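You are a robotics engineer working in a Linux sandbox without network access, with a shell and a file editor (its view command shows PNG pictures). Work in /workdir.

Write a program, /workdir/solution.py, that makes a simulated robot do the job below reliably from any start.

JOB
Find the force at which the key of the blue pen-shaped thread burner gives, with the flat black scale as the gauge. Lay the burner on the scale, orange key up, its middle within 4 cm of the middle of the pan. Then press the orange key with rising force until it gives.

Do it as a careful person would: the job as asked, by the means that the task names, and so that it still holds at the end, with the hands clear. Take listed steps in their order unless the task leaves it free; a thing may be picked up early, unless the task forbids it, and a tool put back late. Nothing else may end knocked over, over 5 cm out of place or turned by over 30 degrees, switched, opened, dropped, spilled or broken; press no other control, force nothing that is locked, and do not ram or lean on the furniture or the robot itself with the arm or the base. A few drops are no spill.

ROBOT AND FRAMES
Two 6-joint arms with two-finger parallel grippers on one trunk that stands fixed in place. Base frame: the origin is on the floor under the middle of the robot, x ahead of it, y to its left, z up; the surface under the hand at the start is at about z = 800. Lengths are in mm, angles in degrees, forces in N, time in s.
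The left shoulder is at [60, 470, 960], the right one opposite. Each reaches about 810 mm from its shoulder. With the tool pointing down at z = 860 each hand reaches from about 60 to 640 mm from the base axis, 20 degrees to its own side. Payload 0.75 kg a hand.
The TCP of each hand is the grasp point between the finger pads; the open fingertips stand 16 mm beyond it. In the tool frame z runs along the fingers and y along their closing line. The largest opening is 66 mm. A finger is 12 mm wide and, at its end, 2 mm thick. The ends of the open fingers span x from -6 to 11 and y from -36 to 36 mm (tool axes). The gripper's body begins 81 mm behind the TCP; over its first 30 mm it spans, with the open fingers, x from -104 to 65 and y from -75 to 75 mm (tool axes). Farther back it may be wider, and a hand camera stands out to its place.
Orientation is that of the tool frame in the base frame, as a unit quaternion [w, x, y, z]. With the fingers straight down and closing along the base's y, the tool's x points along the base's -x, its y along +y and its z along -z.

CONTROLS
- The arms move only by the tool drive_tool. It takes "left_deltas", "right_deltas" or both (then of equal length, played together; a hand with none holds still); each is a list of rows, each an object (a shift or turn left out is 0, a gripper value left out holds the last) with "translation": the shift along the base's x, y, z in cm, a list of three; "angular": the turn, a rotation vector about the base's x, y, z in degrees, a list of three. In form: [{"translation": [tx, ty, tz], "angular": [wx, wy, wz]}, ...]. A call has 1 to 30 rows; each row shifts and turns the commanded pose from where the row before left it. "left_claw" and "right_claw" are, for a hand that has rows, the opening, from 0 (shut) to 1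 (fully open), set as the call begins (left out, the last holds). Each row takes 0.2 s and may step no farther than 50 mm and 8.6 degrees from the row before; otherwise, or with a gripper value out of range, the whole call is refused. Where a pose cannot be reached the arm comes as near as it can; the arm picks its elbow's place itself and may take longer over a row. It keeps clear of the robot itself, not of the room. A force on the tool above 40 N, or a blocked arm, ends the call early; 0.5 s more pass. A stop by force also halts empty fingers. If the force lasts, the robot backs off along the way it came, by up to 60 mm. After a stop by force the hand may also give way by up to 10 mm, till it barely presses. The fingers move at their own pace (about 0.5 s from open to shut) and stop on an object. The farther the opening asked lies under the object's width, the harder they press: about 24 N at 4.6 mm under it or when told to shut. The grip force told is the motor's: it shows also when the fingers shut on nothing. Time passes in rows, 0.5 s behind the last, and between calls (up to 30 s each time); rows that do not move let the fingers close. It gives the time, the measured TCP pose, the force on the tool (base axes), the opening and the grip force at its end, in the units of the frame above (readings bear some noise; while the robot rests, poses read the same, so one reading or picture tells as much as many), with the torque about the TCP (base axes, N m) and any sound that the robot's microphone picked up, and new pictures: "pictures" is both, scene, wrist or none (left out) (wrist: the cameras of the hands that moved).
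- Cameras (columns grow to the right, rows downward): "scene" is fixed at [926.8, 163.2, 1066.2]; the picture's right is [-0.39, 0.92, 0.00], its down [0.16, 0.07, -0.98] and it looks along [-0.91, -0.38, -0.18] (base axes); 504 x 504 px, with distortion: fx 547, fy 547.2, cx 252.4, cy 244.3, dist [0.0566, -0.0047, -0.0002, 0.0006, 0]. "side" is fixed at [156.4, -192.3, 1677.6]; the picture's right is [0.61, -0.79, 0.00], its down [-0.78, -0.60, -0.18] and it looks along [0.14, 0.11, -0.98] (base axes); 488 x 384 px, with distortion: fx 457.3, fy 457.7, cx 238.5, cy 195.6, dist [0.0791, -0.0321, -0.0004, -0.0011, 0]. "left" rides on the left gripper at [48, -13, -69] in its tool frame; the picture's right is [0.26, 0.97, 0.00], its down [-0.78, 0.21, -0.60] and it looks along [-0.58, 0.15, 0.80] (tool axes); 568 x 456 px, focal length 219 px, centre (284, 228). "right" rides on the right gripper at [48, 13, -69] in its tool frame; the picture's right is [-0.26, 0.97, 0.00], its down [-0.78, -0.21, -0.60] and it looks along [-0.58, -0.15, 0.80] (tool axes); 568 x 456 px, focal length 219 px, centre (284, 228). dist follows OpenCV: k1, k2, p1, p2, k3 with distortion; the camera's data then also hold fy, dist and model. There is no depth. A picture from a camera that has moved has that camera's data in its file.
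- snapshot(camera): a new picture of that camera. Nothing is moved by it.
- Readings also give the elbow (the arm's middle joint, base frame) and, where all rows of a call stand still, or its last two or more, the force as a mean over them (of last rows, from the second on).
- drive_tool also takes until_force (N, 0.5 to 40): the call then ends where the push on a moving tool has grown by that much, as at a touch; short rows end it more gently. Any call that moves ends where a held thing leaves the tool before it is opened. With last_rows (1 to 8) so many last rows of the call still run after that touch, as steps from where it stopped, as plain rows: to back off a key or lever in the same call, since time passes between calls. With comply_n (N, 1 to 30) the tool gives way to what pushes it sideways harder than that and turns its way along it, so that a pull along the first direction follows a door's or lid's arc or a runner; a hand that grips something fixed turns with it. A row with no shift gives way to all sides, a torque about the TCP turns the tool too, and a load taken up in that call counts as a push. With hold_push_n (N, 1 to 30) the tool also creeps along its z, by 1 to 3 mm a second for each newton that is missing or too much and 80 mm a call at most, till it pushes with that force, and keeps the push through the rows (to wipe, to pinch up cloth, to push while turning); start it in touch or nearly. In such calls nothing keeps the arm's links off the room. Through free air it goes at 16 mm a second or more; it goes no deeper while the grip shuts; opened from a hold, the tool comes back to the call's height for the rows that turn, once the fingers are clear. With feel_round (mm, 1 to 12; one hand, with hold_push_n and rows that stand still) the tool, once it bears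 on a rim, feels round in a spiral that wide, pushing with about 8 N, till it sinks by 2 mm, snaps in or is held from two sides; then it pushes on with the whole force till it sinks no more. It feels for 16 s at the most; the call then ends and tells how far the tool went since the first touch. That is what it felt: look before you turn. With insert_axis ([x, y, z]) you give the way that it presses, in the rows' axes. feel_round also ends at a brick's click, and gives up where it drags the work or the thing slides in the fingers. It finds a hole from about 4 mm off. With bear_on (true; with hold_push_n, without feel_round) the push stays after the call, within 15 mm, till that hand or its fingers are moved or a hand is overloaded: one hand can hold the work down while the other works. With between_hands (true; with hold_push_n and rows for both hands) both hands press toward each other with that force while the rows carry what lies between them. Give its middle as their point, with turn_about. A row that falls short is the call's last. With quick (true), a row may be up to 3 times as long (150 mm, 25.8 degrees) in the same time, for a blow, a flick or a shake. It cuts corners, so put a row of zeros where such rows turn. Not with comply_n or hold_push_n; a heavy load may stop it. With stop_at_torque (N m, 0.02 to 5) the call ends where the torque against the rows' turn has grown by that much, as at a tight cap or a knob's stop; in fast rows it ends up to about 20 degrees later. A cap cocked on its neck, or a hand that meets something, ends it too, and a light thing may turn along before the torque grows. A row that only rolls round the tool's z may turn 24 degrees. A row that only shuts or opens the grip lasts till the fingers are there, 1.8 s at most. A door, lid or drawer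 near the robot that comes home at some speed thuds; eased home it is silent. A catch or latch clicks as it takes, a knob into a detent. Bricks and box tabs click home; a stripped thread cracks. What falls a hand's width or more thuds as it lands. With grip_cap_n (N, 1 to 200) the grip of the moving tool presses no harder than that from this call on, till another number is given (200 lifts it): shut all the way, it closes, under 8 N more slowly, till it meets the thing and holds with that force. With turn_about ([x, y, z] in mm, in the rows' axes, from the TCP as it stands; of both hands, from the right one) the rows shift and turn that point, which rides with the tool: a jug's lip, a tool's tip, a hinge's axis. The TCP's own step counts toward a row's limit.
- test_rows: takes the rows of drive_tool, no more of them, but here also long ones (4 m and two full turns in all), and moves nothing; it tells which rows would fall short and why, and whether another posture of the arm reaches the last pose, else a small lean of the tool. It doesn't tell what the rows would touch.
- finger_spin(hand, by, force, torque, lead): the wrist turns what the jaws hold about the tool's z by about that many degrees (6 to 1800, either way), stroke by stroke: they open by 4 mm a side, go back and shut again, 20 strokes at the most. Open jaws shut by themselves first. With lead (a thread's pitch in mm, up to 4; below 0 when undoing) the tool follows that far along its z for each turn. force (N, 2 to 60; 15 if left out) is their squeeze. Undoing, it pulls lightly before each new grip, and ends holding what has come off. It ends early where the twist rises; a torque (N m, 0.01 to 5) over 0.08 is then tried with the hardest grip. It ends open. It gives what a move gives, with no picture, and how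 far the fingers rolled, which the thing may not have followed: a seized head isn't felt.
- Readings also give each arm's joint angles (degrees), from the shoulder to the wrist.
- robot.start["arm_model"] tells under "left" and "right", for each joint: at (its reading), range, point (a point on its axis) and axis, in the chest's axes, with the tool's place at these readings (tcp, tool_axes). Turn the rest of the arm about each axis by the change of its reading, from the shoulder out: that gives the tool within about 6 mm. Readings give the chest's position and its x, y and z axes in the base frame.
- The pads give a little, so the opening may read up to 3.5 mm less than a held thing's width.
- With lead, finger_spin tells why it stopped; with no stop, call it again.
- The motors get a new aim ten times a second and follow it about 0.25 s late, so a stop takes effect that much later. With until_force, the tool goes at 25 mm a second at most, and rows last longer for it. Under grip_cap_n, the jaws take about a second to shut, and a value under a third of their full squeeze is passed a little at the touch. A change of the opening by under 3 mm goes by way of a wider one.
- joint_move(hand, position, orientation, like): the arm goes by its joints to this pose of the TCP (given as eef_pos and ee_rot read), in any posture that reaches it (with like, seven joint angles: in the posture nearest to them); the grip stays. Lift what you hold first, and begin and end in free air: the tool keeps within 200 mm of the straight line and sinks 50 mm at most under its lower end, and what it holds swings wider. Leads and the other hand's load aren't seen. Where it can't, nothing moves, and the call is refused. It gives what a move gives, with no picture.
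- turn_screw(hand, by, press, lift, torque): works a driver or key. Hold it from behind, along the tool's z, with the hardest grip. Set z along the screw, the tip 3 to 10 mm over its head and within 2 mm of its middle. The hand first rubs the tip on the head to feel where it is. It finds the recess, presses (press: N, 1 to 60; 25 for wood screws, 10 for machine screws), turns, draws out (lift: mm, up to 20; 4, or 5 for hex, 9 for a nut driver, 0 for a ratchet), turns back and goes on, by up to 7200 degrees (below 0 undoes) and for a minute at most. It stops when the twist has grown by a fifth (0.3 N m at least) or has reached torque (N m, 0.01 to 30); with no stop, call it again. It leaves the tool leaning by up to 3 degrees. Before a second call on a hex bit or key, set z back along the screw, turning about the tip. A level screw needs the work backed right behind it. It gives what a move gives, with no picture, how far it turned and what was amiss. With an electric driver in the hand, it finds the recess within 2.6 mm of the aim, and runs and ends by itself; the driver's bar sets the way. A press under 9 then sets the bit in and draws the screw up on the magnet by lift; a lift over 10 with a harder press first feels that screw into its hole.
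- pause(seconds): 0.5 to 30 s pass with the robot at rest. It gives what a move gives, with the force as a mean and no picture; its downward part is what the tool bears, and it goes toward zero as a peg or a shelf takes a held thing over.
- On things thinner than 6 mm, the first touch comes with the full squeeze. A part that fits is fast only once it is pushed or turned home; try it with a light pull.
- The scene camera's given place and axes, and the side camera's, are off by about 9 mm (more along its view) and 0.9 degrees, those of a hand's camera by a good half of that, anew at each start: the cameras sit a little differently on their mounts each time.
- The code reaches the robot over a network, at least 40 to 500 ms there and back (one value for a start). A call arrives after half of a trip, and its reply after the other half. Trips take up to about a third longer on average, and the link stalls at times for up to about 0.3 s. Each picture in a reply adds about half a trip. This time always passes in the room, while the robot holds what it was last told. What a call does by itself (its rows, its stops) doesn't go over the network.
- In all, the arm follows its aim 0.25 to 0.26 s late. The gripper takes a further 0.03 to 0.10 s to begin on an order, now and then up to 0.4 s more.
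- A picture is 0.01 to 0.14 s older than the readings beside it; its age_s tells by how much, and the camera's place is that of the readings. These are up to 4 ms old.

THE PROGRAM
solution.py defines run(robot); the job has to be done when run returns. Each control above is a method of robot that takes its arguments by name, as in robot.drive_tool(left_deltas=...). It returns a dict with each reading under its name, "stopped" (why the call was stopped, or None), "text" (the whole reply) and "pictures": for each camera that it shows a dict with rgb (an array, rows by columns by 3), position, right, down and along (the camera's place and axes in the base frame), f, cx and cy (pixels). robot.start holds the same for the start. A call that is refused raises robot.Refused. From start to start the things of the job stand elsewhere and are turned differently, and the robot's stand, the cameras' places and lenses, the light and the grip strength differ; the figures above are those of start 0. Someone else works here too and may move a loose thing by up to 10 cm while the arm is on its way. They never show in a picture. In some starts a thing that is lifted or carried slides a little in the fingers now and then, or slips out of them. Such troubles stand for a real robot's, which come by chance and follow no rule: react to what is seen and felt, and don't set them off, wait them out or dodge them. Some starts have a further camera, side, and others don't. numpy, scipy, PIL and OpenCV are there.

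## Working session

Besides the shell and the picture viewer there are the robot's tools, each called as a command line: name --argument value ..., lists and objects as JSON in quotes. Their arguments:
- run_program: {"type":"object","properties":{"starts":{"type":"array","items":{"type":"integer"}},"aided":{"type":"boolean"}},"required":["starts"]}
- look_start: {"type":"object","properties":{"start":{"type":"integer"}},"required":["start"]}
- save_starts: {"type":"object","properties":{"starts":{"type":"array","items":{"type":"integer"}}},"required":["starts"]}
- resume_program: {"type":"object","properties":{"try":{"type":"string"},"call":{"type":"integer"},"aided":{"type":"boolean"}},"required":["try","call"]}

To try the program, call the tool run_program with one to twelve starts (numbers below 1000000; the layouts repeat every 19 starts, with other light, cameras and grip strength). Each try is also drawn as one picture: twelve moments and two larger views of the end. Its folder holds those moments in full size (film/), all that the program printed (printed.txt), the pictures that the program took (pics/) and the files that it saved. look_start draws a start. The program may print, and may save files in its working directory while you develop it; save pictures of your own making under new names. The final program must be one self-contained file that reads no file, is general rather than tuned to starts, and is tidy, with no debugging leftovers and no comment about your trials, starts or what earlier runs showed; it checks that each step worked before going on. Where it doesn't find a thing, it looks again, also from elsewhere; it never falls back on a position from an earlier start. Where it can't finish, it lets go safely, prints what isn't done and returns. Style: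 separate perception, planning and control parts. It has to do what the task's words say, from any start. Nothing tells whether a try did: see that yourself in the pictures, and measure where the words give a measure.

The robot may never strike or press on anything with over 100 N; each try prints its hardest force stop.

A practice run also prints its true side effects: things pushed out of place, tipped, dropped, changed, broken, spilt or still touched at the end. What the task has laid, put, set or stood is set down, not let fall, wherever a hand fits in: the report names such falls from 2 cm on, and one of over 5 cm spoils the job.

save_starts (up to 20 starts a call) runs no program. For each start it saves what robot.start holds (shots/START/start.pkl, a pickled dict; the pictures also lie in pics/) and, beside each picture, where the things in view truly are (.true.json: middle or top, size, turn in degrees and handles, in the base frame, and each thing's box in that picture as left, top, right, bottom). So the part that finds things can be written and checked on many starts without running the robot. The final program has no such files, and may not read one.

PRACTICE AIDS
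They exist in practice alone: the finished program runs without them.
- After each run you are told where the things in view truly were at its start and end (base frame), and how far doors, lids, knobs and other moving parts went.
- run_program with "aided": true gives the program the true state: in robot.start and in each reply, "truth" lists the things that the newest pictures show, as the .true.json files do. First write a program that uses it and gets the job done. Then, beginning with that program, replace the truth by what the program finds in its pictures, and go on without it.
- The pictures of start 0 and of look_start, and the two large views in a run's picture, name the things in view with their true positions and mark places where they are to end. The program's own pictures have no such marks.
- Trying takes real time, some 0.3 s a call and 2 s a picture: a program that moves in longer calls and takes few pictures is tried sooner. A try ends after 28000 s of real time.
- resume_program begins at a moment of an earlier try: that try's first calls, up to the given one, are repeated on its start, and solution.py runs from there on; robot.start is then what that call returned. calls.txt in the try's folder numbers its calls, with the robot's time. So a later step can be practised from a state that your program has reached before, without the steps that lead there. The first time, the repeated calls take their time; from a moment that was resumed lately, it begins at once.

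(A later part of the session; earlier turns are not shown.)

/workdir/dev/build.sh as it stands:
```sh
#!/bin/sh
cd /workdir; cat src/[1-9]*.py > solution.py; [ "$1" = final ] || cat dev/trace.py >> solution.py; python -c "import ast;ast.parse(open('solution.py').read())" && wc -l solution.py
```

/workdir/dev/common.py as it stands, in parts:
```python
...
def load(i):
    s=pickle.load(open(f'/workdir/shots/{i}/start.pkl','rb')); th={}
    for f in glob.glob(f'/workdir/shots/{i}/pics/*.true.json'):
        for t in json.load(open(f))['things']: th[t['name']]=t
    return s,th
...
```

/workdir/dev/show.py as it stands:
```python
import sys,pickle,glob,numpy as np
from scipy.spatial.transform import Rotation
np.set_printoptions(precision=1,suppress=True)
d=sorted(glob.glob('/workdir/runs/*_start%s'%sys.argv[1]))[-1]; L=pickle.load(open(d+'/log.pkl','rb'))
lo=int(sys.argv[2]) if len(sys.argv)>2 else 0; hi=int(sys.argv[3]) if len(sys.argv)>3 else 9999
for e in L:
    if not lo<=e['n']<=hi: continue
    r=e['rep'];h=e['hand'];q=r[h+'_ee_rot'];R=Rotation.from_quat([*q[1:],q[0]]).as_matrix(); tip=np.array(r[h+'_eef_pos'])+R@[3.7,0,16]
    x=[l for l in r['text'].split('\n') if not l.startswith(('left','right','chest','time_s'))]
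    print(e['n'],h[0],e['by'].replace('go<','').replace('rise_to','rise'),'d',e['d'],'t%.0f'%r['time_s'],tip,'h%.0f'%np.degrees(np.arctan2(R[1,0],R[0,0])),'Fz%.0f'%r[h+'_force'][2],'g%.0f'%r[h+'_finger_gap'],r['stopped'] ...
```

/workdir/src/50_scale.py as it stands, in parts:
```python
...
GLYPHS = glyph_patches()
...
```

View /workdir/runs/017_start81/film.png

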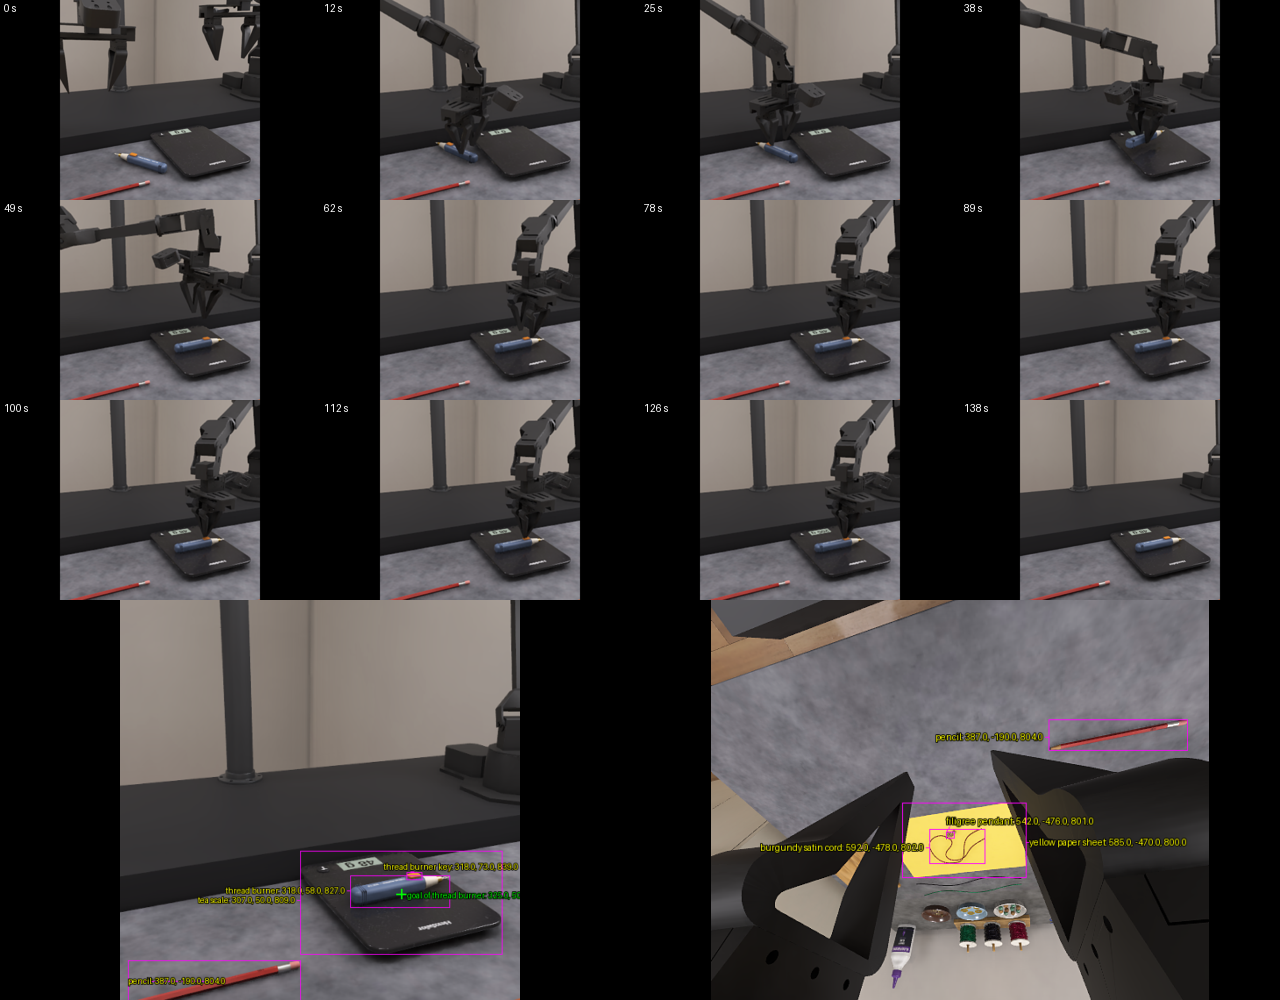

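```bash
cd /workdir; python dev/show.py 81 1 8 | cut -c1-220; sed -n 558p solution.py; grep -l "out of reach" runs/017*/calls.txt; python - <<'E'
import sys; sys.path.insert(0,'/workdir/dev')
import pickle,glob
for d in sorted(glob.glob('/workdir/runs/017*')):
    L=pickle.load(open(glob.glob(d+'/**/log.pkl',recursive=True)[0],'rb'))
    print(d[-11:],[(e['n'],e['by']) for e in L if 'out of reach' in e['rep']['text'] or e['rep']['stopped']], max(abs(e['rep'][e['hand']+'_force'][2]) for e in L), [e['n'] for e in L if 'LOSTHELD' in e['notes']], [ (e['n'],[l for l in e['rep']['text'].splitlines() if l.startswith('heard')]) for e in L if 'heard' in e['rep']['text']])
E
```

```text
1 l travel<park d [-43.6 281.3 -40.9] t3 [289.3 389.8 994.5] h-180 Fz5 g66 
2 r travel<search d [-100.    85.5   23.4] t5 [ 260.  -121.4 1016.8] h180 Fz-6 g66 
3 r travel<search d [-60.    1.4   3.2] t7 [ 201.  -117.2 1018.4] h180 Fz5 g66  found B [ 315.  -100.6  814.3] h-136 p-4 r-4 S [211.2  53.2 828.7] h-1 p-1 r1
4 r travel<pick_up d [ 122.7   28.6 -133.4] t10 [320.7 -95.8 890.4] h-136 Fz1 g44  B [304.2 -95.9 812.6] h-144 p0 r-4 S [211.2  53.2 828.7] h-1 p-1 r1 0.00=0
5 r approach<pick_up d [ -4.9   7.8 -53. ] t12 [319.2 -85.1 841.3] h-144 Fz6 g44  B None
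6 r let_free_hand d [0. 0. 0.] t14 [318.8 -85.6 840.4] h-144 Fz5 g44 
7 r rise<let_go d [ 0.   0.  38.6] t15 [315.2 -90.8 857.8] h-144 Fz-9 g44 
8 r rise<let_go d [ 3.7  5.2 21.2] t16 [319.  -84.6 878.7] h-144 Fz-9 g44 
.......... .......... .......... .......... .......... .......... .......... .......... .......... .......... .........."""
017_start81 [] 9.9 [] [(88, ['heard: click'])]
017_start82 [] 12.3 [] [(117, ['heard: click'])]
017_start90 [] 10.9 [] [(96, ['heard: click'])]
017_start91 [] 10.4 [] [(94, ['heard: click'])]
017_start92 [] 11.7 [] [(80, ['heard: click'])]
017_start93 [] 11.2 [] [(92, ['heard: click'])]
017_start94 [] 11.5 [] [(64, ['heard: click'])]
017_start95 [] 11.7 [] [(96, ['heard: click'])]
```

```bash
cd /workdir; python - <<'E'
p='src/50_scale.py'; s=open(p).read()
s=s.replace('.........."""\nDOT,','..........\n"""\nDOT,')
open(p,'w').write(s)
E
dev/build.sh final; awk 'length>120{print FILENAME": "FNR": "length}' solution.py; python -c "
exec(open('solution.py').read()); print(GLYPHS.shape)"; tail -15 solution.py; cp solution.py /tmp/final_v1.py
```

```text
1394 solution.py
(11, 140)
              f"on the scale, on top of the burner's own {press.weight} g.")


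def run(robot):
    job = Job(robot)
    try:
        job.do()
    except (GiveUp, robot.Refused) as reason:
        print(f"Giving up, as {reason}.")
        if job.hold is not None:
            job.free_hand()
    for arm in job.arms.values():
        with suppress(Disturbed):
            arm.park()
    job.report()
```

run_program --starts '[100,101,102,103,104,105,106,107,108,109]'

```text
start 100: the program ran to its end; ended at 153 s after 99 calls; force stops 0; side effects: none; picture: runs/018_start100/film.png
truly, at the start (base frame, mm): thread burner middle [310.0, -100.0, 809.0], turned -142.0 degrees; tea scale pan top [325.0, 50.0, 818.0], turned -90.0 degrees; thread burner key middle [298.0, -109.0, 821.0], slid to -0.0 (shut 0.0, open 2.0); tea scale middle [307.0, 50.0, 809.0], turned -90.0 degrees; tea scale tare button middle [221.0, -5.0, 819.0], slid to -0.0 (shut 0.0, open 2.0); pencil middle [387.0, -190.0, 804.0], turned -90.0 degrees; third tassel lock tip middle [536.0, -126.0, 842.0], turned to 0.1 degrees (shut -80.0, open 80.0); fifth tassel lock tip middle [538.0, -141.0, 840.0], turned to 0.0 degrees (shut -80.0, open 80.0); fourth tassel lock tip middle [539.0, -134.0, 842.0], turned to 0.0 degrees (shut -80.0, open 80.0); second tassel lock tip middle [537.0, -119.0, 843.0], turned to 0.1 degrees (shut -80.0, open 80.0); first tassel lock tip middle [535.0, -111.0, 841.0], turned to 1.1 degrees (shut -80.0, open 80.0); fourth tassel lock middle [568.0, -137.0, 858.0], turned to -0.1 degrees (shut -80.0, open 80.0); fifth tassel lock middle [568.0, -141.0, 857.0], turned to -0.1 degrees (shut -80.0, open 80.0); third tassel lock middle [568.0, -132.0, 858.0], turned to -0.1 degrees (shut -80.0, open 80.0); second tassel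 lock middle [569.0, -128.0, 858.0], turned to -0.1 degrees (shut -80.0, open 80.0); first tassel lock middle [569.0, -123.0, 857.0], turned to -0.1 degrees (shut -80.0, open 80.0)
truly, at the end (base frame, mm): thread burner middle [317.0, 58.0, 827.0], turned 91.0 degrees; tea scale pan top [324.0, 50.0, 818.0], turned -90.0 degrees; thread burner key middle [317.0, 72.0, 839.0], slid to -0.0 (shut 0.0, open 2.0); pencil middle [387.0, -190.0, 804.0], turned -90.0 degrees; filigree pendant middle [542.0, -476.0, 801.0], turned -52.0 degrees; craft drawer middle [417.0, -450.0, 694.0], slid to 0.0 (shut 0.0, open 320.0); tea cloth middle [563.0, 332.0, 803.0], its own corners [[485.0, 421.0, 804.0], [479.0, 254.0, 803.0], [637.0, 246.0, 803.0], [642.0, 413.0, 803.0]], 100% lying open; tea drawer middle [418.0, 350.0, 694.0], slid to 0.0 (shut 0.0, open 320.0); yellow paper sheet middle [585.0, -470.0, 800.0], its own corners [[480.0, -322.0, 801.0], [480.0, -619.0, 800.0], [690.0, -619.0, 800.0], [690.0, -322.0, 800.0]], 100% lying open; burgundy satin cord middle [592.0, -478.0, 802.0]; fifth tassel lock tip middle [538.0, -141.0, 840.0], turned to 0.0 degrees (shut -80.0, open 80.0); fourth tassel lock tip middle [539.0, -134.0, 842.0], turned to 0.0 degrees (shut -80.0, open 80.0); third tassel lock tip middle [536.0, -126.0, 842.0], turned to 0.1 degrees (shut -80.0, open 80.0); tea scale middle [306.0, 50.0, 809.0], turned -90.0 degrees; fifth tassel lock middle [568.0, -141.0, 857.0], turned to -0.1 degrees (shut -80.0, open 80.0); second tassel lock tip middle [537.0, -119.0, 843.0], turned to 0.1 degrees (shut -80.0, open 80.0)
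truly, parts that move: thread burner key slides from 0 (shut) to 2 (open) mm: -0 at the start, -0 to 1.9 on the way, -0 at the end; tea scale tare button slides from 0 (shut) to 2 (open) mm: -0 at the start, -0 to -0 on the way, -0 at the end; third tassel lock tip turns from -80 (shut) to 80 (open) degrees: 0.1 at the start, 0.1 to 0.1 on the way, 0.1 at the end; fifth tassel lock tip turns from -80 (shut) to 80 (open) degrees: 0 at the start, 0 to 0 on the way, 0 at the end; fourth tassel lock tip turns from -80 (shut) to 80 (open) degrees: 0 at the start, 0 to 0 on the way, 0 at the end; second tassel lock tip turns from -80 (shut) to 80 (open) degrees: 0.1 at the start, 0.1 to 0.1 on the way, 0.1 at the end; first tassel lock tip turns from -80 (shut) to 80 (open) degrees: 1.1 at the start, 1.1 to 1.1 on the way, 1.1 at the end; fourth tassel lock turns from -80 (shut) to 80 (open) degrees: -0.1 at the start, -0.1 to -0.1 on the way, -0.1 at the end
Looking again, as the burner does not lie as it did.
The key gives at about 1.44 N: between 143 g and 151 g on the scale, on top of the burner's own 48 g.

start 101: the program ran to its end; ended at 235 s after 153 calls; force stops 0; side effects: none; picture: runs/018_start101/film.png
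truly, at the start (base frame, mm): thread burner middle [279.0, -251.0, 809.0], turned -49.0 degrees; tea scale pan top [368.0, -11.0, 818.0], turned -90.0 degrees; thread burner key middle [289.0, -262.0, 821.0], slid to -0.0 (shut 0.0, open 2.0); tea scale tare button middle [264.0, -66.0, 819.0], slid to -0.0 (shut 0.0, open 2.0); tea scale middle [350.0, -11.0, 809.0], turned -90.0 degrees; first tassel lock tip middle [535.0, -61.0, 841.0], turned to 1.1 degrees (shut -80.0, open 80.0); second tassel lock tip middle [537.0, -69.0, 843.0], turned to 0.1 degrees (shut -80.0, open 80.0); third tassel lock tip middle [536.0, -76.0, 842.0], turned to 0.1 degrees (shut -80.0, open 80.0); fourth tassel lock tip middle [539.0, -84.0, 842.0], turned to 0.0 degrees (shut -80.0, open 80.0); fifth tassel lock tip middle [538.0, -91.0, 840.0], turned to 0.0 degrees (shut -80.0, open 80.0); third tassel lock middle [568.0, -82.0, 858.0], turned to -0.1 degrees (shut -80.0, open 80.0); second tassel lock middle [569.0, -78.0, 858.0], turned to -0.1 degrees (shut -80.0, open 80.0); first tassel lock middle [569.0, -73.0, 857.0], turned to -0.1 degrees (shut -80.0, open 80.0); fourth tassel lock middle [568.0, -87.0, 858.0], turned to -0.1 degrees (shut -80.0, open 80.0); fifth tassel lock middle [568.0, -91.0, 857.0], turned to -0.1 degrees (shut -80.0, open 80.0); pencil middle [430.0, -251.0, 804.0], turned -90.0 degrees
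truly, at the end (base frame, mm): thread burner middle [368.0, -22.0, 827.0], turned -143.0 degrees; tea scale pan top [368.0, -11.0, 818.0], turned -90.0 degrees; thread burner key middle [356.0, -30.0, 839.0], slid to -0.0 (shut 0.0, open 2.0); pencil middle [430.0, -251.0, 804.0], turned -90.0 degrees; pendant bead middle [533.0, -414.0, 805.0], turned to -0.6 degrees (shut -80.0, open 80.0); filigree pendant middle [542.0, -426.0, 801.0], turned -52.0 degrees; tea cloth middle [563.0, 382.0, 803.0], its own corners [[485.0, 471.0, 804.0], [479.0, 304.0, 803.0], [637.0, 296.0, 803.0], [642.0, 463.0, 803.0]], 100% lying open; tea drawer middle [418.0, 400.0, 694.0], slid to 0.0 (shut 0.0, open 320.0); yellow paper sheet middle [585.0, -420.0, 800.0], its own corners [[480.0, -272.0, 801.0], [480.0, -569.0, 800.0], [690.0, -569.0, 800.0], [690.0, -272.0, 800.0]], 100% lying open; burgundy satin cord middle [592.0, -428.0, 802.0]; tea spoon middle [560.0, 530.0, 807.0], turned -4.0 degrees; tea scale tare button middle [264.0, -66.0, 819.0], slid to -0.0 (shut 0.0, open 2.0); fifth tassel lock tip middle [538.0, -91.0, 840.0], turned to 0.0 degrees (shut -80.0, open 80.0); fourth tassel lock tip middle [539.0, -84.0, 842.0], turned to 0.0 degrees (shut -80.0, open 80.0); third tassel lock tip middle [536.0, -76.0, 842.0], turned to 0.1 degrees (shut -80.0, open 80.0); fifth tassel lock middle [568.0, -91.0, 857.0], turned to -0.1 degrees (shut -80.0, open 80.0)
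truly, parts that move: thread burner key slides from 0 (shut) to 2 (open) mm: -0 at the start, -0 to 1.8 on the way, -0 at the end; tea scale tare button slides from 0 (shut) to 2 (open) mm: -0 at the start, -0 to -0 on the way, -0 at the end; first tassel lock tip turns from -80 (shut) to 80 (open) degrees: 1.1 at the start, 1.1 to 1.1 on the way, 1.1 at the end; second tassel lock tip turns from -80 (shut) to 80 (open) degrees: 0.1 at the start, 0.1 to 0.1 on the way, 0.1 at the end; third tassel lock tip turns from -80 (shut) to 80 (open) degrees: 0.1 at the start, 0.1 to 0.1 on the way, 0.1 at the end; fourth tassel lock tip turns from -80 (shut) to 80 (open) degrees: 0 at the start, 0 to 0 on the way, 0 at the end; fifth tassel lock tip turns from -80 (shut) to 80 (open) degrees: 0 at the start, 0 to 0 on the way, 0 at the end; third tassel lock turns from -80 (shut) to 80 (open) degrees: -0.1 at the start, -0.1 to -0.1 on the way, -0.1 at the end
Looking again, as the right arm was stopped (stopped in row 4 (right hand): the held thing left the tool; the commanded pose is now the measured one).
Looking again, as the fingers did not get round the burner.
Looking again, as the burner has slid to the fingertips.
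The key gives at about 1.44 N: between 137 g and 156 g on the scale, on top of the burner's own 48 g.

start 102: the program ran to its end; ended at 153 s after 100 calls; force stops 0; side effects: none; picture: runs/018_start102/film.png
truly, at the start (base frame, mm): thread burner middle [376.0, -50.0, 809.0], turned 74.0 degrees; tea scale pan top [418.0, 186.0, 818.0], turned -90.0 degrees; thread burner key middle [380.0, -36.0, 821.0], slid to -0.0 (shut 0.0, open 2.0); tea scale tare button middle [314.0, 131.0, 819.0], slid to -0.0 (shut 0.0, open 2.0); tea scale middle [400.0, 186.0, 809.0], turned -90.0 degrees; pencil middle [480.0, -54.0, 804.0], turned -90.0 degrees; third tassel lock tip middle [586.0, -76.0, 842.0], turned to 0.1 degrees (shut -80.0, open 80.0); fifth tassel lock tip middle [588.0, -91.0, 840.0], turned to 0.0 degrees (shut -80.0, open 80.0); fourth tassel lock tip middle [589.0, -84.0, 842.0], turned to 0.0 degrees (shut -80.0, open 80.0); second tassel lock tip middle [587.0, -69.0, 843.0], turned to 0.1 degrees (shut -80.0, open 80.0); first tassel lock tip middle [585.0, -61.0, 841.0], turned to 1.1 degrees (shut -80.0, open 80.0); fifth tassel lock middle [618.0, -91.0, 857.0], turned to -0.1 degrees (shut -80.0, open 80.0); fourth tassel lock middle [618.0, -87.0, 858.0], turned to -0.1 degrees (shut -80.0, open 80.0); third tassel lock middle [618.0, -82.0, 858.0], turned to -0.1 degrees (shut -80.0, open 80.0); tassel middle [645.0, -89.0, 858.0], turned to 0.0 degrees (shut -70.0, open 70.0); first charm coin middle [663.0, -95.0, 852.0], turned to -0.0 degrees (shut -25.0, open 25.0)
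truly, at the end (base frame, mm): thread burner middle [410.0, 186.0, 827.0], turned -92.0 degrees; tea scale pan top [418.0, 186.0, 818.0], turned -90.0 degrees; thread burner key middle [410.0, 172.0, 839.0], slid to -0.0 (shut 0.0, open 2.0); tea scale middle [400.0, 186.0, 809.0], turned -90.0 degrees; tea scale tare button middle [314.0, 131.0, 819.0], slid to -0.0 (shut 0.0, open 2.0); tea cloth middle [613.0, 382.0, 803.0], its own corners [[535.0, 471.0, 804.0], [529.0, 304.0, 803.0], [687.0, 296.0, 803.0], [692.0, 463.0, 803.0]], 100% lying open; yellow paper sheet middle [635.0, -420.0, 800.0], its own corners [[530.0, -272.0, 801.0], [530.0, -569.0, 800.0], [740.0, -569.0, 800.0], [740.0, -272.0, 800.0]], 100% lying open; burgundy satin cord middle [642.0, -428.0, 802.0]; tea spoon middle [610.0, 530.0, 807.0], turned -4.0 degrees; pencil middle [480.0, -54.0, 804.0], turned -90.0 degrees
truly, parts that move: thread burner key slides from 0 (shut) to 2 (open) mm: -0 at the start, -0 to 1.9 on the way, -0 at the end; tea scale tare button slides from 0 (shut) to 2 (open) mm: -0 at the start, -0 to -0 on the way, -0 at the end; third tassel lock tip turns from -80 (shut) to 80 (open) degrees: 0.1 at the start, 0.1 to 0.1 on the way, 0.1 at the end; fifth tassel lock tip turns from -80 (shut) to 80 (open) degrees: 0 at the start, 0 to 0 on the way, 0 at the end; fourth tassel lock tip turns from -80 (shut) to 80 (open) degrees: 0 at the start, 0 to 0 on the way, 0 at the end; second tassel lock tip turns from -80 (shut) to 80 (open) degrees: 0.1 at the start, 0.1 to 0.1 on the way, 0.1 at the end; first tassel lock tip turns from -80 (shut) to 80 (open) degrees: 1.1 at the start, 1.1 to 1.1 on the way, 1.1 at the end; fifth tassel lock turns from -80 (shut)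 to 80 (open) degrees: -0.1 at the start, -0.1 to -0.1 on the way, -0.1 at the end
Looking again, as the burner does not lie as it did.
Looking again, as the burner has slid to the fingertips.
Looking again, as the left arm was stopped (stopped in row 2 (left hand): the held thing left the tool; the commanded pose is now the measured one).
The key gives at about 1.44 N: between 144 g and 150 g on the scale, on top of the burner's own 48 g.

start 103: the program ran to its end; ended at 126 s after 94 calls; force stops 0; side effects: none; picture: runs/018_start103/film.png
truly, at the start (base frame, mm): thread burner middle [366.0, -125.0, 809.0], turned -55.0 degrees; tea scale pan top [368.0, 41.0, 818.0], turned -90.0 degrees; thread burner key middle [374.0, -137.0, 821.0], slid to -0.0 (shut 0.0, open 2.0); tea scale middle [350.0, 41.0, 809.0], turned -90.0 degrees; tea scale tare button middle [264.0, -14.0, 819.0], slid to -0.0 (shut 0.0, open 2.0); pencil middle [430.0, -199.0, 804.0], turned -90.0 degrees; first tassel lock tip middle [535.0, -61.0, 841.0], turned to 1.1 degrees (shut -80.0, open 80.0); second tassel lock tip middle [537.0, -69.0, 843.0], turned to 0.1 degrees (shut -80.0, open 80.0); third tassel lock tip middle [536.0, -76.0, 842.0], turned to 0.1 degrees (shut -80.0, open 80.0); fourth tassel lock tip middle [539.0, -84.0, 842.0], turned to 0.0 degrees (shut -80.0, open 80.0); fifth tassel lock tip middle [538.0, -91.0, 840.0], turned to 0.0 degrees (shut -80.0, open 80.0); tea cup middle [610.0, 95.0, 866.0], turned -90.0 degrees; first tassel lock middle [569.0, -73.0, 857.0], turned to -0.1 degrees (shut -80.0, open 80.0); second tassel lock middle [569.0, -78.0, 858.0], turned to -0.1 degrees (shut -80.0, open 80.0); third tassel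 lock middle [568.0, -82.0, 858.0], turned to -0.1 degrees (shut -80.0, open 80.0); fourth tassel lock middle [568.0, -87.0, 858.0], turned to -0.1 degrees (shut -80.0, open 80.0)
truly, at the end (base frame, mm): thread burner middle [357.0, 40.0, 827.0], turned 90.0 degrees; tea scale pan top [368.0, 41.0, 818.0], turned -90.0 degrees; thread burner key middle [357.0, 54.0, 839.0], slid to -0.0 (shut 0.0, open 2.0); pencil middle [430.0, -199.0, 804.0], turned -90.0 degrees; filigree pendant middle [542.0, -426.0, 801.0], turned -52.0 degrees; craft drawer middle [417.0, -400.0, 694.0], slid to 0.0 (shut 0.0, open 320.0); tea cloth middle [563.0, 382.0, 803.0], its own corners [[485.0, 471.0, 804.0], [479.0, 304.0, 803.0], [637.0, 296.0, 803.0], [642.0, 463.0, 803.0]], 100% lying open; tea drawer middle [418.0, 400.0, 694.0], slid to 0.0 (shut 0.0, open 320.0); yellow paper sheet middle [585.0, -420.0, 800.0], its own corners [[480.0, -272.0, 801.0], [480.0, -569.0, 800.0], [690.0, -569.0, 800.0], [690.0, -272.0, 800.0]], 100% lying open; burgundy satin cord middle [592.0, -428.0, 802.0]; tea spoon middle [560.0, 530.0, 807.0], turned -4.0 degrees; tea scale middle [350.0, 41.0, 809.0], turned -90.0 degrees; tea scale tare button middle [264.0, -14.0, 819.0], slid to -0.0 (shut 0.0, open 2.0); fifth tassel lock tip middle [538.0, -91.0, 840.0], turned to 0.0 degrees (shut -80.0, open 80.0); fourth tassel lock tip middle [539.0, -84.0, 842.0], turned to 0.0 degrees (shut -80.0, open 80.0); third tassel lock tip middle [536.0, -76.0, 842.0], turned to 0.1 degrees (shut -80.0, open 80.0)
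truly, parts that move: thread burner key slides from 0 (shut) to 2 (open) mm: -0 at the start, -0 to 1.9 on the way, -0 at the end; tea scale tare button slides from 0 (shut) to 2 (open) mm: -0 at the start, -0 to -0 on the way, -0 at the end; first tassel lock tip turns from -80 (shut) to 80 (open) degrees: 1.1 at the start, 1.1 to 1.1 on the way, 1.1 at the end; second tassel lock tip turns from -80 (shut) to 80 (open) degrees: 0.1 at the start, 0.1 to 0.1 on the way, 0.1 at the end; third tassel lock tip turns from -80 (shut) to 80 (open) degrees: 0.1 at the start, 0.1 to 0.1 on the way, 0.1 at the end; fourth tassel lock tip turns from -80 (shut) to 80 (open) degrees: 0 at the start, 0 to 0 on the way, 0 at the end; fifth tassel lock tip turns from -80 (shut) to 80 (open) degrees: 0 at the start, 0 to 0 on the way, 0 at the end; first tassel lock turns from -80 (shut) to 80 (open) degrees: -0.1 at the start, -0.1 to -0.1 on the way, -0.1 at the end
Looking again, as the burner does not lie as it did.
The key gives at about 1.43 N: between 143 g and 148 g on the scale, on top of the burner's own 48 g.

start 104: the program ran to its end; ended at 119 s after 79 calls; force stops 0; side effects: none; picture: runs/018_start104/film.png
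truly, at the start (base frame, mm): thread burner middle [318.0, -291.0, 809.0], turned 169.0 degrees; tea scale pan top [418.0, -126.0, 818.0], turned -90.0 degrees; thread burner key middle [303.0, -288.0, 821.0], slid to -0.0 (shut 0.0, open 2.0); tea scale tare button middle [314.0, -181.0, 819.0], slid to -0.0 (shut 0.0, open 2.0); tea scale middle [400.0, -126.0, 809.0], turned -90.0 degrees; pencil middle [480.0, -366.0, 804.0], turned -90.0 degrees; first tassel lock tip middle [585.0, -111.0, 841.0], turned to 1.1 degrees (shut -80.0, open 80.0); second tassel lock tip middle [587.0, -119.0, 843.0], turned to 0.1 degrees (shut -80.0, open 80.0); third tassel lock tip middle [586.0, -126.0, 842.0], turned to 0.1 degrees (shut -80.0, open 80.0); fourth tassel lock tip middle [589.0, -133.0, 842.0], turned to 0.0 degrees (shut -80.0, open 80.0); fifth tassel lock tip middle [588.0, -141.0, 840.0], turned to 0.0 degrees (shut -80.0, open 80.0); first tassel lock middle [619.0, -123.0, 857.0], turned to -0.1 degrees (shut -80.0, open 80.0); second tassel lock middle [619.0, -127.0, 858.0], turned to -0.1 degrees (shut -80.0, open 80.0); third tassel lock middle [618.0, -132.0, 858.0], turned to -0.1 degrees (shut -80.0, open 80.0); fourth tassel lock middle [618.0, -137.0, 858.0], turned to -0.1 degrees (shut -80.0, open 80.0); fifth tassel lock middle [618.0, -141.0, 857.0], turned to -0.1 degrees (shut -80.0, open 80.0)
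truly, at the end (base frame, mm): thread burner middle [413.0, -126.0, 827.0], turned 91.0 degrees; tea scale pan top [418.0, -126.0, 818.0], turned -90.0 degrees; thread burner key middle [413.0, -111.0, 839.0], slid to -0.0 (shut 0.0, open 2.0); pencil middle [480.0, -366.0, 804.0], turned -90.0 degrees; tea scale tare button middle [314.0, -181.0, 819.0], slid to -0.0 (shut 0.0, open 2.0); tea scale middle [400.0, -126.0, 809.0], turned -90.0 degrees; pendant bead middle [583.0, -464.0, 805.0], turned to -0.6 degrees (shut -80.0, open 80.0); filigree pendant middle [593.0, -476.0, 801.0], turned -52.0 degrees; tea cloth middle [613.0, 332.0, 803.0], its own corners [[535.0, 421.0, 804.0], [529.0, 254.0, 803.0], [687.0, 246.0, 803.0], [692.0, 414.0, 803.0]], 100% lying open; tea spoon middle [610.0, 480.0, 807.0], turned -4.0 degrees; yellow paper sheet middle [635.0, -470.0, 800.0], its own corners [[530.0, -322.0, 801.0], [530.0, -618.0, 800.0], [740.0, -618.0, 800.0], [740.0, -322.0, 800.0]], 100% lying open; fifth tassel lock tip middle [588.0, -141.0, 840.0], turned to 0.0 degrees (shut -80.0, open 80.0); burgundy satin cord middle [642.0, -478.0, 802.0]; fourth tassel lock tip middle [589.0, -133.0, 842.0], turned to 0.0 degrees (shut -80.0, open 80.0); third tassel lock tip middle [586.0, -126.0, 842.0], turned to 0.1 degrees (shut -80.0, open 80.0); second tassel lock tip middle [587.0, -119.0, 843.0], turned to 0.1 degrees (shut -80.0, open 80.0)
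truly, parts that move: thread burner key slides from 0 (shut) to 2 (open) mm: -0 at the start, -0 to 2 on the way, -0 at the end; tea scale tare button slides from 0 (shut) to 2 (open) mm: -0 at the start, -0 to -0 on the way, -0 at the end; first tassel lock tip turns from -80 (shut) to 80 (open) degrees: 1.1 at the start, 1.1 to 1.1 on the way, 1.1 at the end; second tassel lock tip turns from -80 (shut) to 80 (open) degrees: 0.1 at the start, 0.1 to 0.1 on the way, 0.1 at the end; third tassel lock tip turns from -80 (shut) to 80 (open) degrees: 0.1 at the start, 0.1 to 0.1 on the way, 0.1 at the end; fourth tassel lock tip turns from -80 (shut) to 80 (open) degrees: 0 at the start, 0 to 0 on the way, 0 at the end; fifth tassel lock tip turns from -80 (shut) to 80 (open) degrees: 0 at the start, 0 to 0 on the way, 0 at the end; first tassel lock turns from -80 (shut) to 80 (open) degrees: -0.1 at the start, -0.1 to -0.1 on the way, -0.1 at the end
Looking again, as the burner does not lie as it did.
The key gives at about 1.44 N: between 143 g and 150 g on the scale, on top of the burner's own 48 g.

start 105: the program ran to its end; ended at 129 s after 85 calls; force stops 0; side effects: none; picture: runs/018_start105/film.png
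truly, at the start (base frame, mm): thread burner middle [266.0, -263.0, 809.0], turned -106.0 degrees; tea scale pan top [368.0, -5.0, 818.0], turned -90.0 degrees; thread burner key middle [262.0, -277.0, 821.0], slid to -0.0 (shut 0.0, open 2.0); tea scale tare button middle [264.0, -60.0, 819.0], slid to -0.0 (shut 0.0, open 2.0); tea scale middle [350.0, -5.0, 809.0], turned -90.0 degrees; pencil middle [430.0, -245.0, 804.0], turned -90.0 degrees; filigree pendant middle [542.0, -476.0, 801.0], turned -52.0 degrees; first tassel lock tip middle [535.0, -111.0, 841.0], turned to 1.1 degrees (shut -80.0, open 80.0); second tassel lock tip middle [537.0, -119.0, 843.0], turned to 0.1 degrees (shut -80.0, open 80.0); third tassel lock tip middle [536.0, -126.0, 842.0], turned to 0.1 degrees (shut -80.0, open 80.0); fourth tassel lock tip middle [539.0, -134.0, 842.0], turned to 0.0 degrees (shut -80.0, open 80.0); fifth tassel lock tip middle [538.0, -141.0, 840.0], turned to 0.0 degrees (shut -80.0, open 80.0); first tassel lock middle [569.0, -123.0, 857.0], turned to -0.1 degrees (shut -80.0, open 80.0); second tassel lock middle [569.0, -128.0, 858.0], turned to -0.1 degrees (shut -80.0, open 80.0); third tassel lock middle [568.0, -132.0, 858.0], turned to -0.1 degrees (shut -80.0, open 80.0); yellow paper sheet middle [585.0, -470.0, 800.0], its own corners [[480.0, -322.0, 801.0], [480.0, -619.0, 800.0], [690.0, -619.0, 800.0], [690.0, -322.0, 800.0]], 100% lying open
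truly, at the end (base frame, mm): thread burner middle [365.0, 0.0, 827.0], turned 91.0 degrees; tea scale pan top [368.0, -5.0, 818.0], turned -90.0 degrees; thread burner key middle [365.0, 14.0, 839.0], slid to -0.0 (shut 0.0, open 2.0); pencil middle [430.0, -245.0, 804.0], turned -90.0 degrees; filigree pendant middle [542.0, -476.0, 801.0], turned -52.0 degrees; tea cloth middle [563.0, 332.0, 803.0], its own corners [[485.0, 421.0, 804.0], [479.0, 254.0, 803.0], [637.0, 246.0, 803.0], [642.0, 413.0, 803.0]], 100% lying open; yellow paper sheet middle [585.0, -470.0, 800.0], its own corners [[480.0, -322.0, 801.0], [480.0, -619.0, 800.0], [690.0, -619.0, 800.0], [690.0, -322.0, 800.0]], 100% lying open; tea spoon middle [560.0, 480.0, 807.0], turned -4.0 degrees; burgundy satin cord middle [592.0, -478.0, 802.0]; tea scale tare button middle [264.0, -60.0, 819.0], slid to -0.0 (shut 0.0, open 2.0); fifth tassel lock tip middle [538.0, -141.0, 840.0], turned to 0.0 degrees (shut -80.0, open 80.0); fourth tassel lock tip middle [539.0, -134.0, 842.0], turned to 0.0 degrees (shut -80.0, open 80.0); third tassel lock tip middle [536.0, -126.0, 842.0], turned to 0.1 degrees (shut -80.0, open 80.0); fifth tassel lock middle [568.0, -141.0, 857.0], turned to -0.1 degrees (shut -80.0, open 80.0); second tassel lock tip middle [537.0, -119.0, 843.0], turned to 0.1 degrees (shut -80.0, open 80.0); fourth tassel lock middle [568.0, -137.0, 858.0], turned to -0.1 degrees (shut -80.0, open 80.0)
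truly, parts that move: thread burner key slides from 0 (shut) to 2 (open) mm: -0 at the start, -0 to 1.8 on the way, -0 at the end; tea scale tare button slides from 0 (shut) to 2 (open) mm: -0 at the start, -0 to -0 on the way, -0 at the end; first tassel lock tip turns from -80 (shut) to 80 (open) degrees: 1.1 at the start, 1.1 to 1.1 on the way, 1.1 at the end; second tassel lock tip turns from -80 (shut) to 80 (open) degrees: 0.1 at the start, 0.1 to 0.1 on the way, 0.1 at the end; third tassel lock tip turns from -80 (shut) to 80 (open) degrees: 0.1 at the start, 0.1 to 0.1 on the way, 0.1 at the end; fourth tassel lock tip turns from -80 (shut) to 80 (open) degrees: 0 at the start, 0 to 0 on the way, 0 at the end; fifth tassel lock tip turns from -80 (shut) to 80 (open) degrees: 0 at the start, 0 to 0 on the way, 0 at the end; first tassel lock turns from -80 (shut) to 80 (open) degrees: -0.1 at the start, -0.1 to -0.1 on the way, -0.1 at the end
Looking again, as the burner does not lie as it did.
The key gives at about 1.38 N: between 136 g and 145 g on the scale, on top of the burner's own 48 g.

start 106: the program ran to its end; ended at 151 s after 104 calls; force stops 0; side effects: none; picture: runs/018_start106/film.png
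truly, at the start (base frame, mm): thread burner middle [326.0, -191.0, 809.0], turned 155.0 degrees; tea scale pan top [418.0, 23.0, 818.0], turned -90.0 degrees; thread burner key middle [312.0, -185.0, 821.0], slid to -0.0 (shut 0.0, open 2.0); tea scale tare button middle [314.0, -32.0, 819.0], slid to -0.0 (shut 0.0, open 2.0); tea scale middle [400.0, 23.0, 809.0], turned -90.0 degrees; first tassel lock tip middle [585.0, -61.0, 841.0], turned to 1.1 degrees (shut -80.0, open 80.0); second tassel lock tip middle [587.0, -69.0, 843.0], turned to 0.1 degrees (shut -80.0, open 80.0); third tassel lock tip middle [586.0, -76.0, 842.0], turned to 0.1 degrees (shut -80.0, open 80.0); fourth tassel lock tip middle [589.0, -84.0, 842.0], turned to 0.0 degrees (shut -80.0, open 80.0); fifth tassel lock tip middle [588.0, -91.0, 840.0], turned to 0.0 degrees (shut -80.0, open 80.0); pencil middle [480.0, -217.0, 804.0], turned -90.0 degrees; first tassel lock middle [619.0, -73.0, 857.0], turned to -0.1 degrees (shut -80.0, open 80.0); second tassel lock middle [619.0, -78.0, 858.0], turned to -0.1 degrees (shut -80.0, open 80.0); third tassel lock middle [618.0, -82.0, 858.0], turned to -0.1 degrees (shut -80.0, open 80.0); fourth tassel lock middle [618.0, -87.0, 858.0], turned to -0.1 degrees (shut -80.0, open 80.0); fifth tassel lock middle [618.0, -91.0, 857.0], turned to -0.1 degrees (shut -80.0, open 80.0)
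truly, at the end (base frame, mm): thread burner middle [411.0, 29.0, 827.0], turned -87.0 degrees; tea scale pan top [418.0, 23.0, 818.0], turned -90.0 degrees; thread burner key middle [412.0, 14.0, 839.0], slid to -0.0 (shut 0.0, open 2.0); pencil middle [480.0, -217.0, 804.0], turned -90.0 degrees; tea cloth middle [613.0, 382.0, 803.0], its own corners [[535.0, 471.0, 804.0], [529.0, 304.0, 803.0], [687.0, 296.0, 803.0], [692.0, 463.0, 803.0]], 100% lying open; yellow paper sheet middle [635.0, -420.0, 800.0], its own corners [[530.0, -272.0, 801.0], [530.0, -569.0, 800.0], [740.0, -569.0, 800.0], [740.0, -272.0, 800.0]], 100% lying open; tea scale tare button middle [314.0, -32.0, 819.0], slid to -0.0 (shut 0.0, open 2.0); burgundy satin cord middle [642.0, -428.0, 802.0]; tea spoon middle [610.0, 530.0, 807.0], turned -4.0 degrees; tea scale middle [400.0, 23.0, 809.0], turned -90.0 degrees
truly, parts that move: thread burner key slides from 0 (shut) to 2 (open) mm: -0 at the start, -0 to 1.7 on the way, -0 at the end; tea scale tare button slides from 0 (shut) to 2 (open) mm: -0 at the start, -0 to -0 on the way, -0 at the end; first tassel lock tip turns from -80 (shut) to 80 (open) degrees: 1.1 at the start, 1.1 to 1.1 on the way, 1.1 at the end; second tassel lock tip turns from -80 (shut) to 80 (open) degrees: 0.1 at the start, 0.1 to 0.1 on the way, 0.1 at the end; third tassel lock tip turns from -80 (shut) to 80 (open) degrees: 0.1 at the start, 0.1 to 0.1 on the way, 0.1 at the end; fourth tassel lock tip turns from -80 (shut) to 80 (open) degrees: 0 at the start, 0 to 0 on the way, 0 at the end; fifth tassel lock tip turns from -80 (shut) to 80 (open) degrees: 0 at the start, 0 to 0 on the way, 0 at the end; first tassel lock turns from -80 (shut) to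 80 (open) degrees: -0.1 at the start, -0.1 to -0.1 on the way, -0.1 at the end
Looking again, as the burner does not lie as it did.
The key gives at about 1.37 N: between 136 g and 144 g on the scale, on top of the burner's own 48 g.

start 107: the program ran to its end; ended at 173 s after 88 calls; force stops 0; side effects: none; picture: runs/018_start107/film.png
truly, at the start (base frame, mm): thread burner middle [270.0, -187.0, 809.0], turned -144.0 degrees; tea scale pan top [408.0, 100.0, 818.0], turned -90.0 degrees; thread burner key middle [258.0, -195.0, 821.0], slid to -0.0 (shut 0.0, open 2.0); tea scale tare button middle [304.0, 45.0, 819.0], slid to -0.0 (shut 0.0, open 2.0); tea scale middle [390.0, 100.0, 809.0], turned -90.0 degrees; pencil middle [470.0, -140.0, 804.0], turned -90.0 degrees; pendant bead middle [533.0, -414.0, 805.0], turned to -0.6 degrees (shut -80.0, open 80.0); filigree pendant middle [542.0, -426.0, 801.0], turned -52.0 degrees; fifth tassel lock tip middle [538.0, -91.0, 840.0], turned to 0.0 degrees (shut -80.0, open 80.0); fourth tassel lock tip middle [539.0, -84.0, 842.0], turned to 0.0 degrees (shut -80.0, open 80.0); fifth tassel lock middle [568.0, -91.0, 857.0], turned to -0.1 degrees (shut -80.0, open 80.0); third tassel lock tip middle [536.0, -76.0, 842.0], turned to 0.1 degrees (shut -80.0, open 80.0); fourth tassel lock middle [568.0, -87.0, 858.0], turned to -0.1 degrees (shut -80.0, open 80.0); third tassel lock middle [568.0, -82.0, 858.0], turned to -0.1 degrees (shut -80.0, open 80.0); second tassel lock tip middle [537.0, -69.0, 843.0], turned to 0.1 degrees (shut -80.0, open 80.0); second tassel lock middle [569.0, -78.0, 858.0], turned to -0.1 degrees (shut -80.0, open 80.0)
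truly, at the end (base frame, mm): thread burner middle [405.0, 100.0, 827.0], turned -90.0 degrees; tea scale pan top [408.0, 100.0, 818.0], turned -90.0 degrees; thread burner key middle [405.0, 86.0, 839.0], slid to -0.0 (shut 0.0, open 2.0); pendant bead middle [533.0, -414.0, 805.0], turned to -0.6 degrees (shut -80.0, open 80.0); filigree pendant middle [542.0, -426.0, 801.0], turned -52.0 degrees; tea cloth middle [563.0, 382.0, 803.0], its own corners [[485.0, 471.0, 804.0], [479.0, 304.0, 803.0], [637.0, 296.0, 803.0], [642.0, 463.0, 803.0]], 100% lying open; tea scale middle [390.0, 100.0, 809.0], turned -90.0 degrees; yellow paper sheet middle [585.0, -420.0, 800.0], its own corners [[480.0, -272.0, 801.0], [480.0, -569.0, 800.0], [690.0, -569.0, 800.0], [690.0, -272.0, 800.0]], 100% lying open; burgundy satin cord middle [592.0, -428.0, 802.0]; pencil middle [470.0, -140.0, 804.0], turned -90.0 degrees; tea spoon middle [560.0, 530.0, 807.0], turned -4.0 degrees; tea scale tare button middle [304.0, 45.0, 819.0], slid to -0.0 (shut 0.0, open 2.0); fifth tassel lock tip middle [538.0, -91.0, 840.0], turned to 0.0 degrees (shut -80.0, open 80.0); fourth tassel lock tip middle [539.0, -84.0, 842.0], turned to 0.0 degrees (shut -80.0, open 80.0); third tassel lock tip middle [536.0, -76.0, 842.0], turned to 0.1 degrees (shut -80.0, open 80.0); fourth tassel lock middle [568.0, -87.0, 858.0], turned to -0.1 degrees (shut -80.0, open 80.0)
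truly, parts that move: thread burner key slides from 0 (shut) to 2 (open) mm: -0 at the start, -0 to 1.8 on the way, -0 at the end; tea scale tare button slides from 0 (shut) to 2 (open) mm: -0 at the start, -0 to -0 on the way, -0 at the end; pendant bead turns from -80 (shut) to 80 (open) degrees: -0.6 at the start, -0.6 to -0.6 on the way, -0.6 at the end; fifth tassel lock tip turns from -80 (shut) to 80 (open) degrees: 0 at the start, 0 to 0 on the way, 0 at the end; fourth tassel lock tip turns from -80 (shut) to 80 (open) degrees: 0 at the start, 0 to 0 on the way, 0 at the end; fifth tassel lock turns from -80 (shut) to 80 (open) degrees: -0.1 at the start, -0.1 to -0.1 on the way, -0.1 at the end; third tassel lock tip turns from -80 (shut) to 80 (open) degrees: 0.1 at the start, 0.1 to 0.1 on the way, 0.1 at the end; fourth tassel lock turns from -80 (shut) to 80 (open) degrees: -0.1 at the start, -0.1 to -0.1 on the way, -0.1 at the end
The key gives at about 1.38 N: between 136 g and 146 g on the scale, on top of the burner's own 48 g.

start 108: the program ran to its end; ended at 148 s after 99 calls; force stops 0; side effects: none; picture: runs/018_start108/film.png
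truly, at the start (base frame, mm): thread burner middle [311.0, -127.0, 809.0], turned 129.0 degrees; tea scale pan top [368.0, 169.0, 818.0], turned -90.0 degrees; thread burner key middle [302.0, -116.0, 821.0], slid to -0.0 (shut 0.0, open 2.0); tea scale tare button middle [264.0, 114.0, 819.0], slid to -0.0 (shut 0.0, open 2.0); tea scale middle [350.0, 169.0, 809.0], turned -90.0 degrees; pencil middle [430.0, -71.0, 804.0], turned -90.0 degrees; fifth tassel lock tip middle [538.0, -91.0, 840.0], turned to 0.0 degrees (shut -80.0, open 80.0); fourth tassel lock tip middle [539.0, -84.0, 842.0], turned to 0.0 degrees (shut -80.0, open 80.0); third tassel lock tip middle [536.0, -76.0, 842.0], turned to 0.1 degrees (shut -80.0, open 80.0); second tassel lock tip middle [537.0, -69.0, 843.0], turned to 0.1 degrees (shut -80.0, open 80.0); fifth tassel lock middle [568.0, -91.0, 857.0], turned to -0.1 degrees (shut -80.0, open 80.0); fourth tassel lock middle [568.0, -87.0, 858.0], turned to -0.1 degrees (shut -80.0, open 80.0); first tassel lock tip middle [535.0, -61.0, 841.0], turned to 1.1 degrees (shut -80.0, open 80.0); third tassel lock middle [568.0, -82.0, 858.0], turned to -0.1 degrees (shut -80.0, open 80.0); second tassel lock middle [569.0, -78.0, 858.0], turned to -0.1 degrees (shut -80.0, open 80.0); first tassel lock middle [569.0, -73.0, 857.0], turned to -0.1 degrees (shut -80.0, open 80.0)
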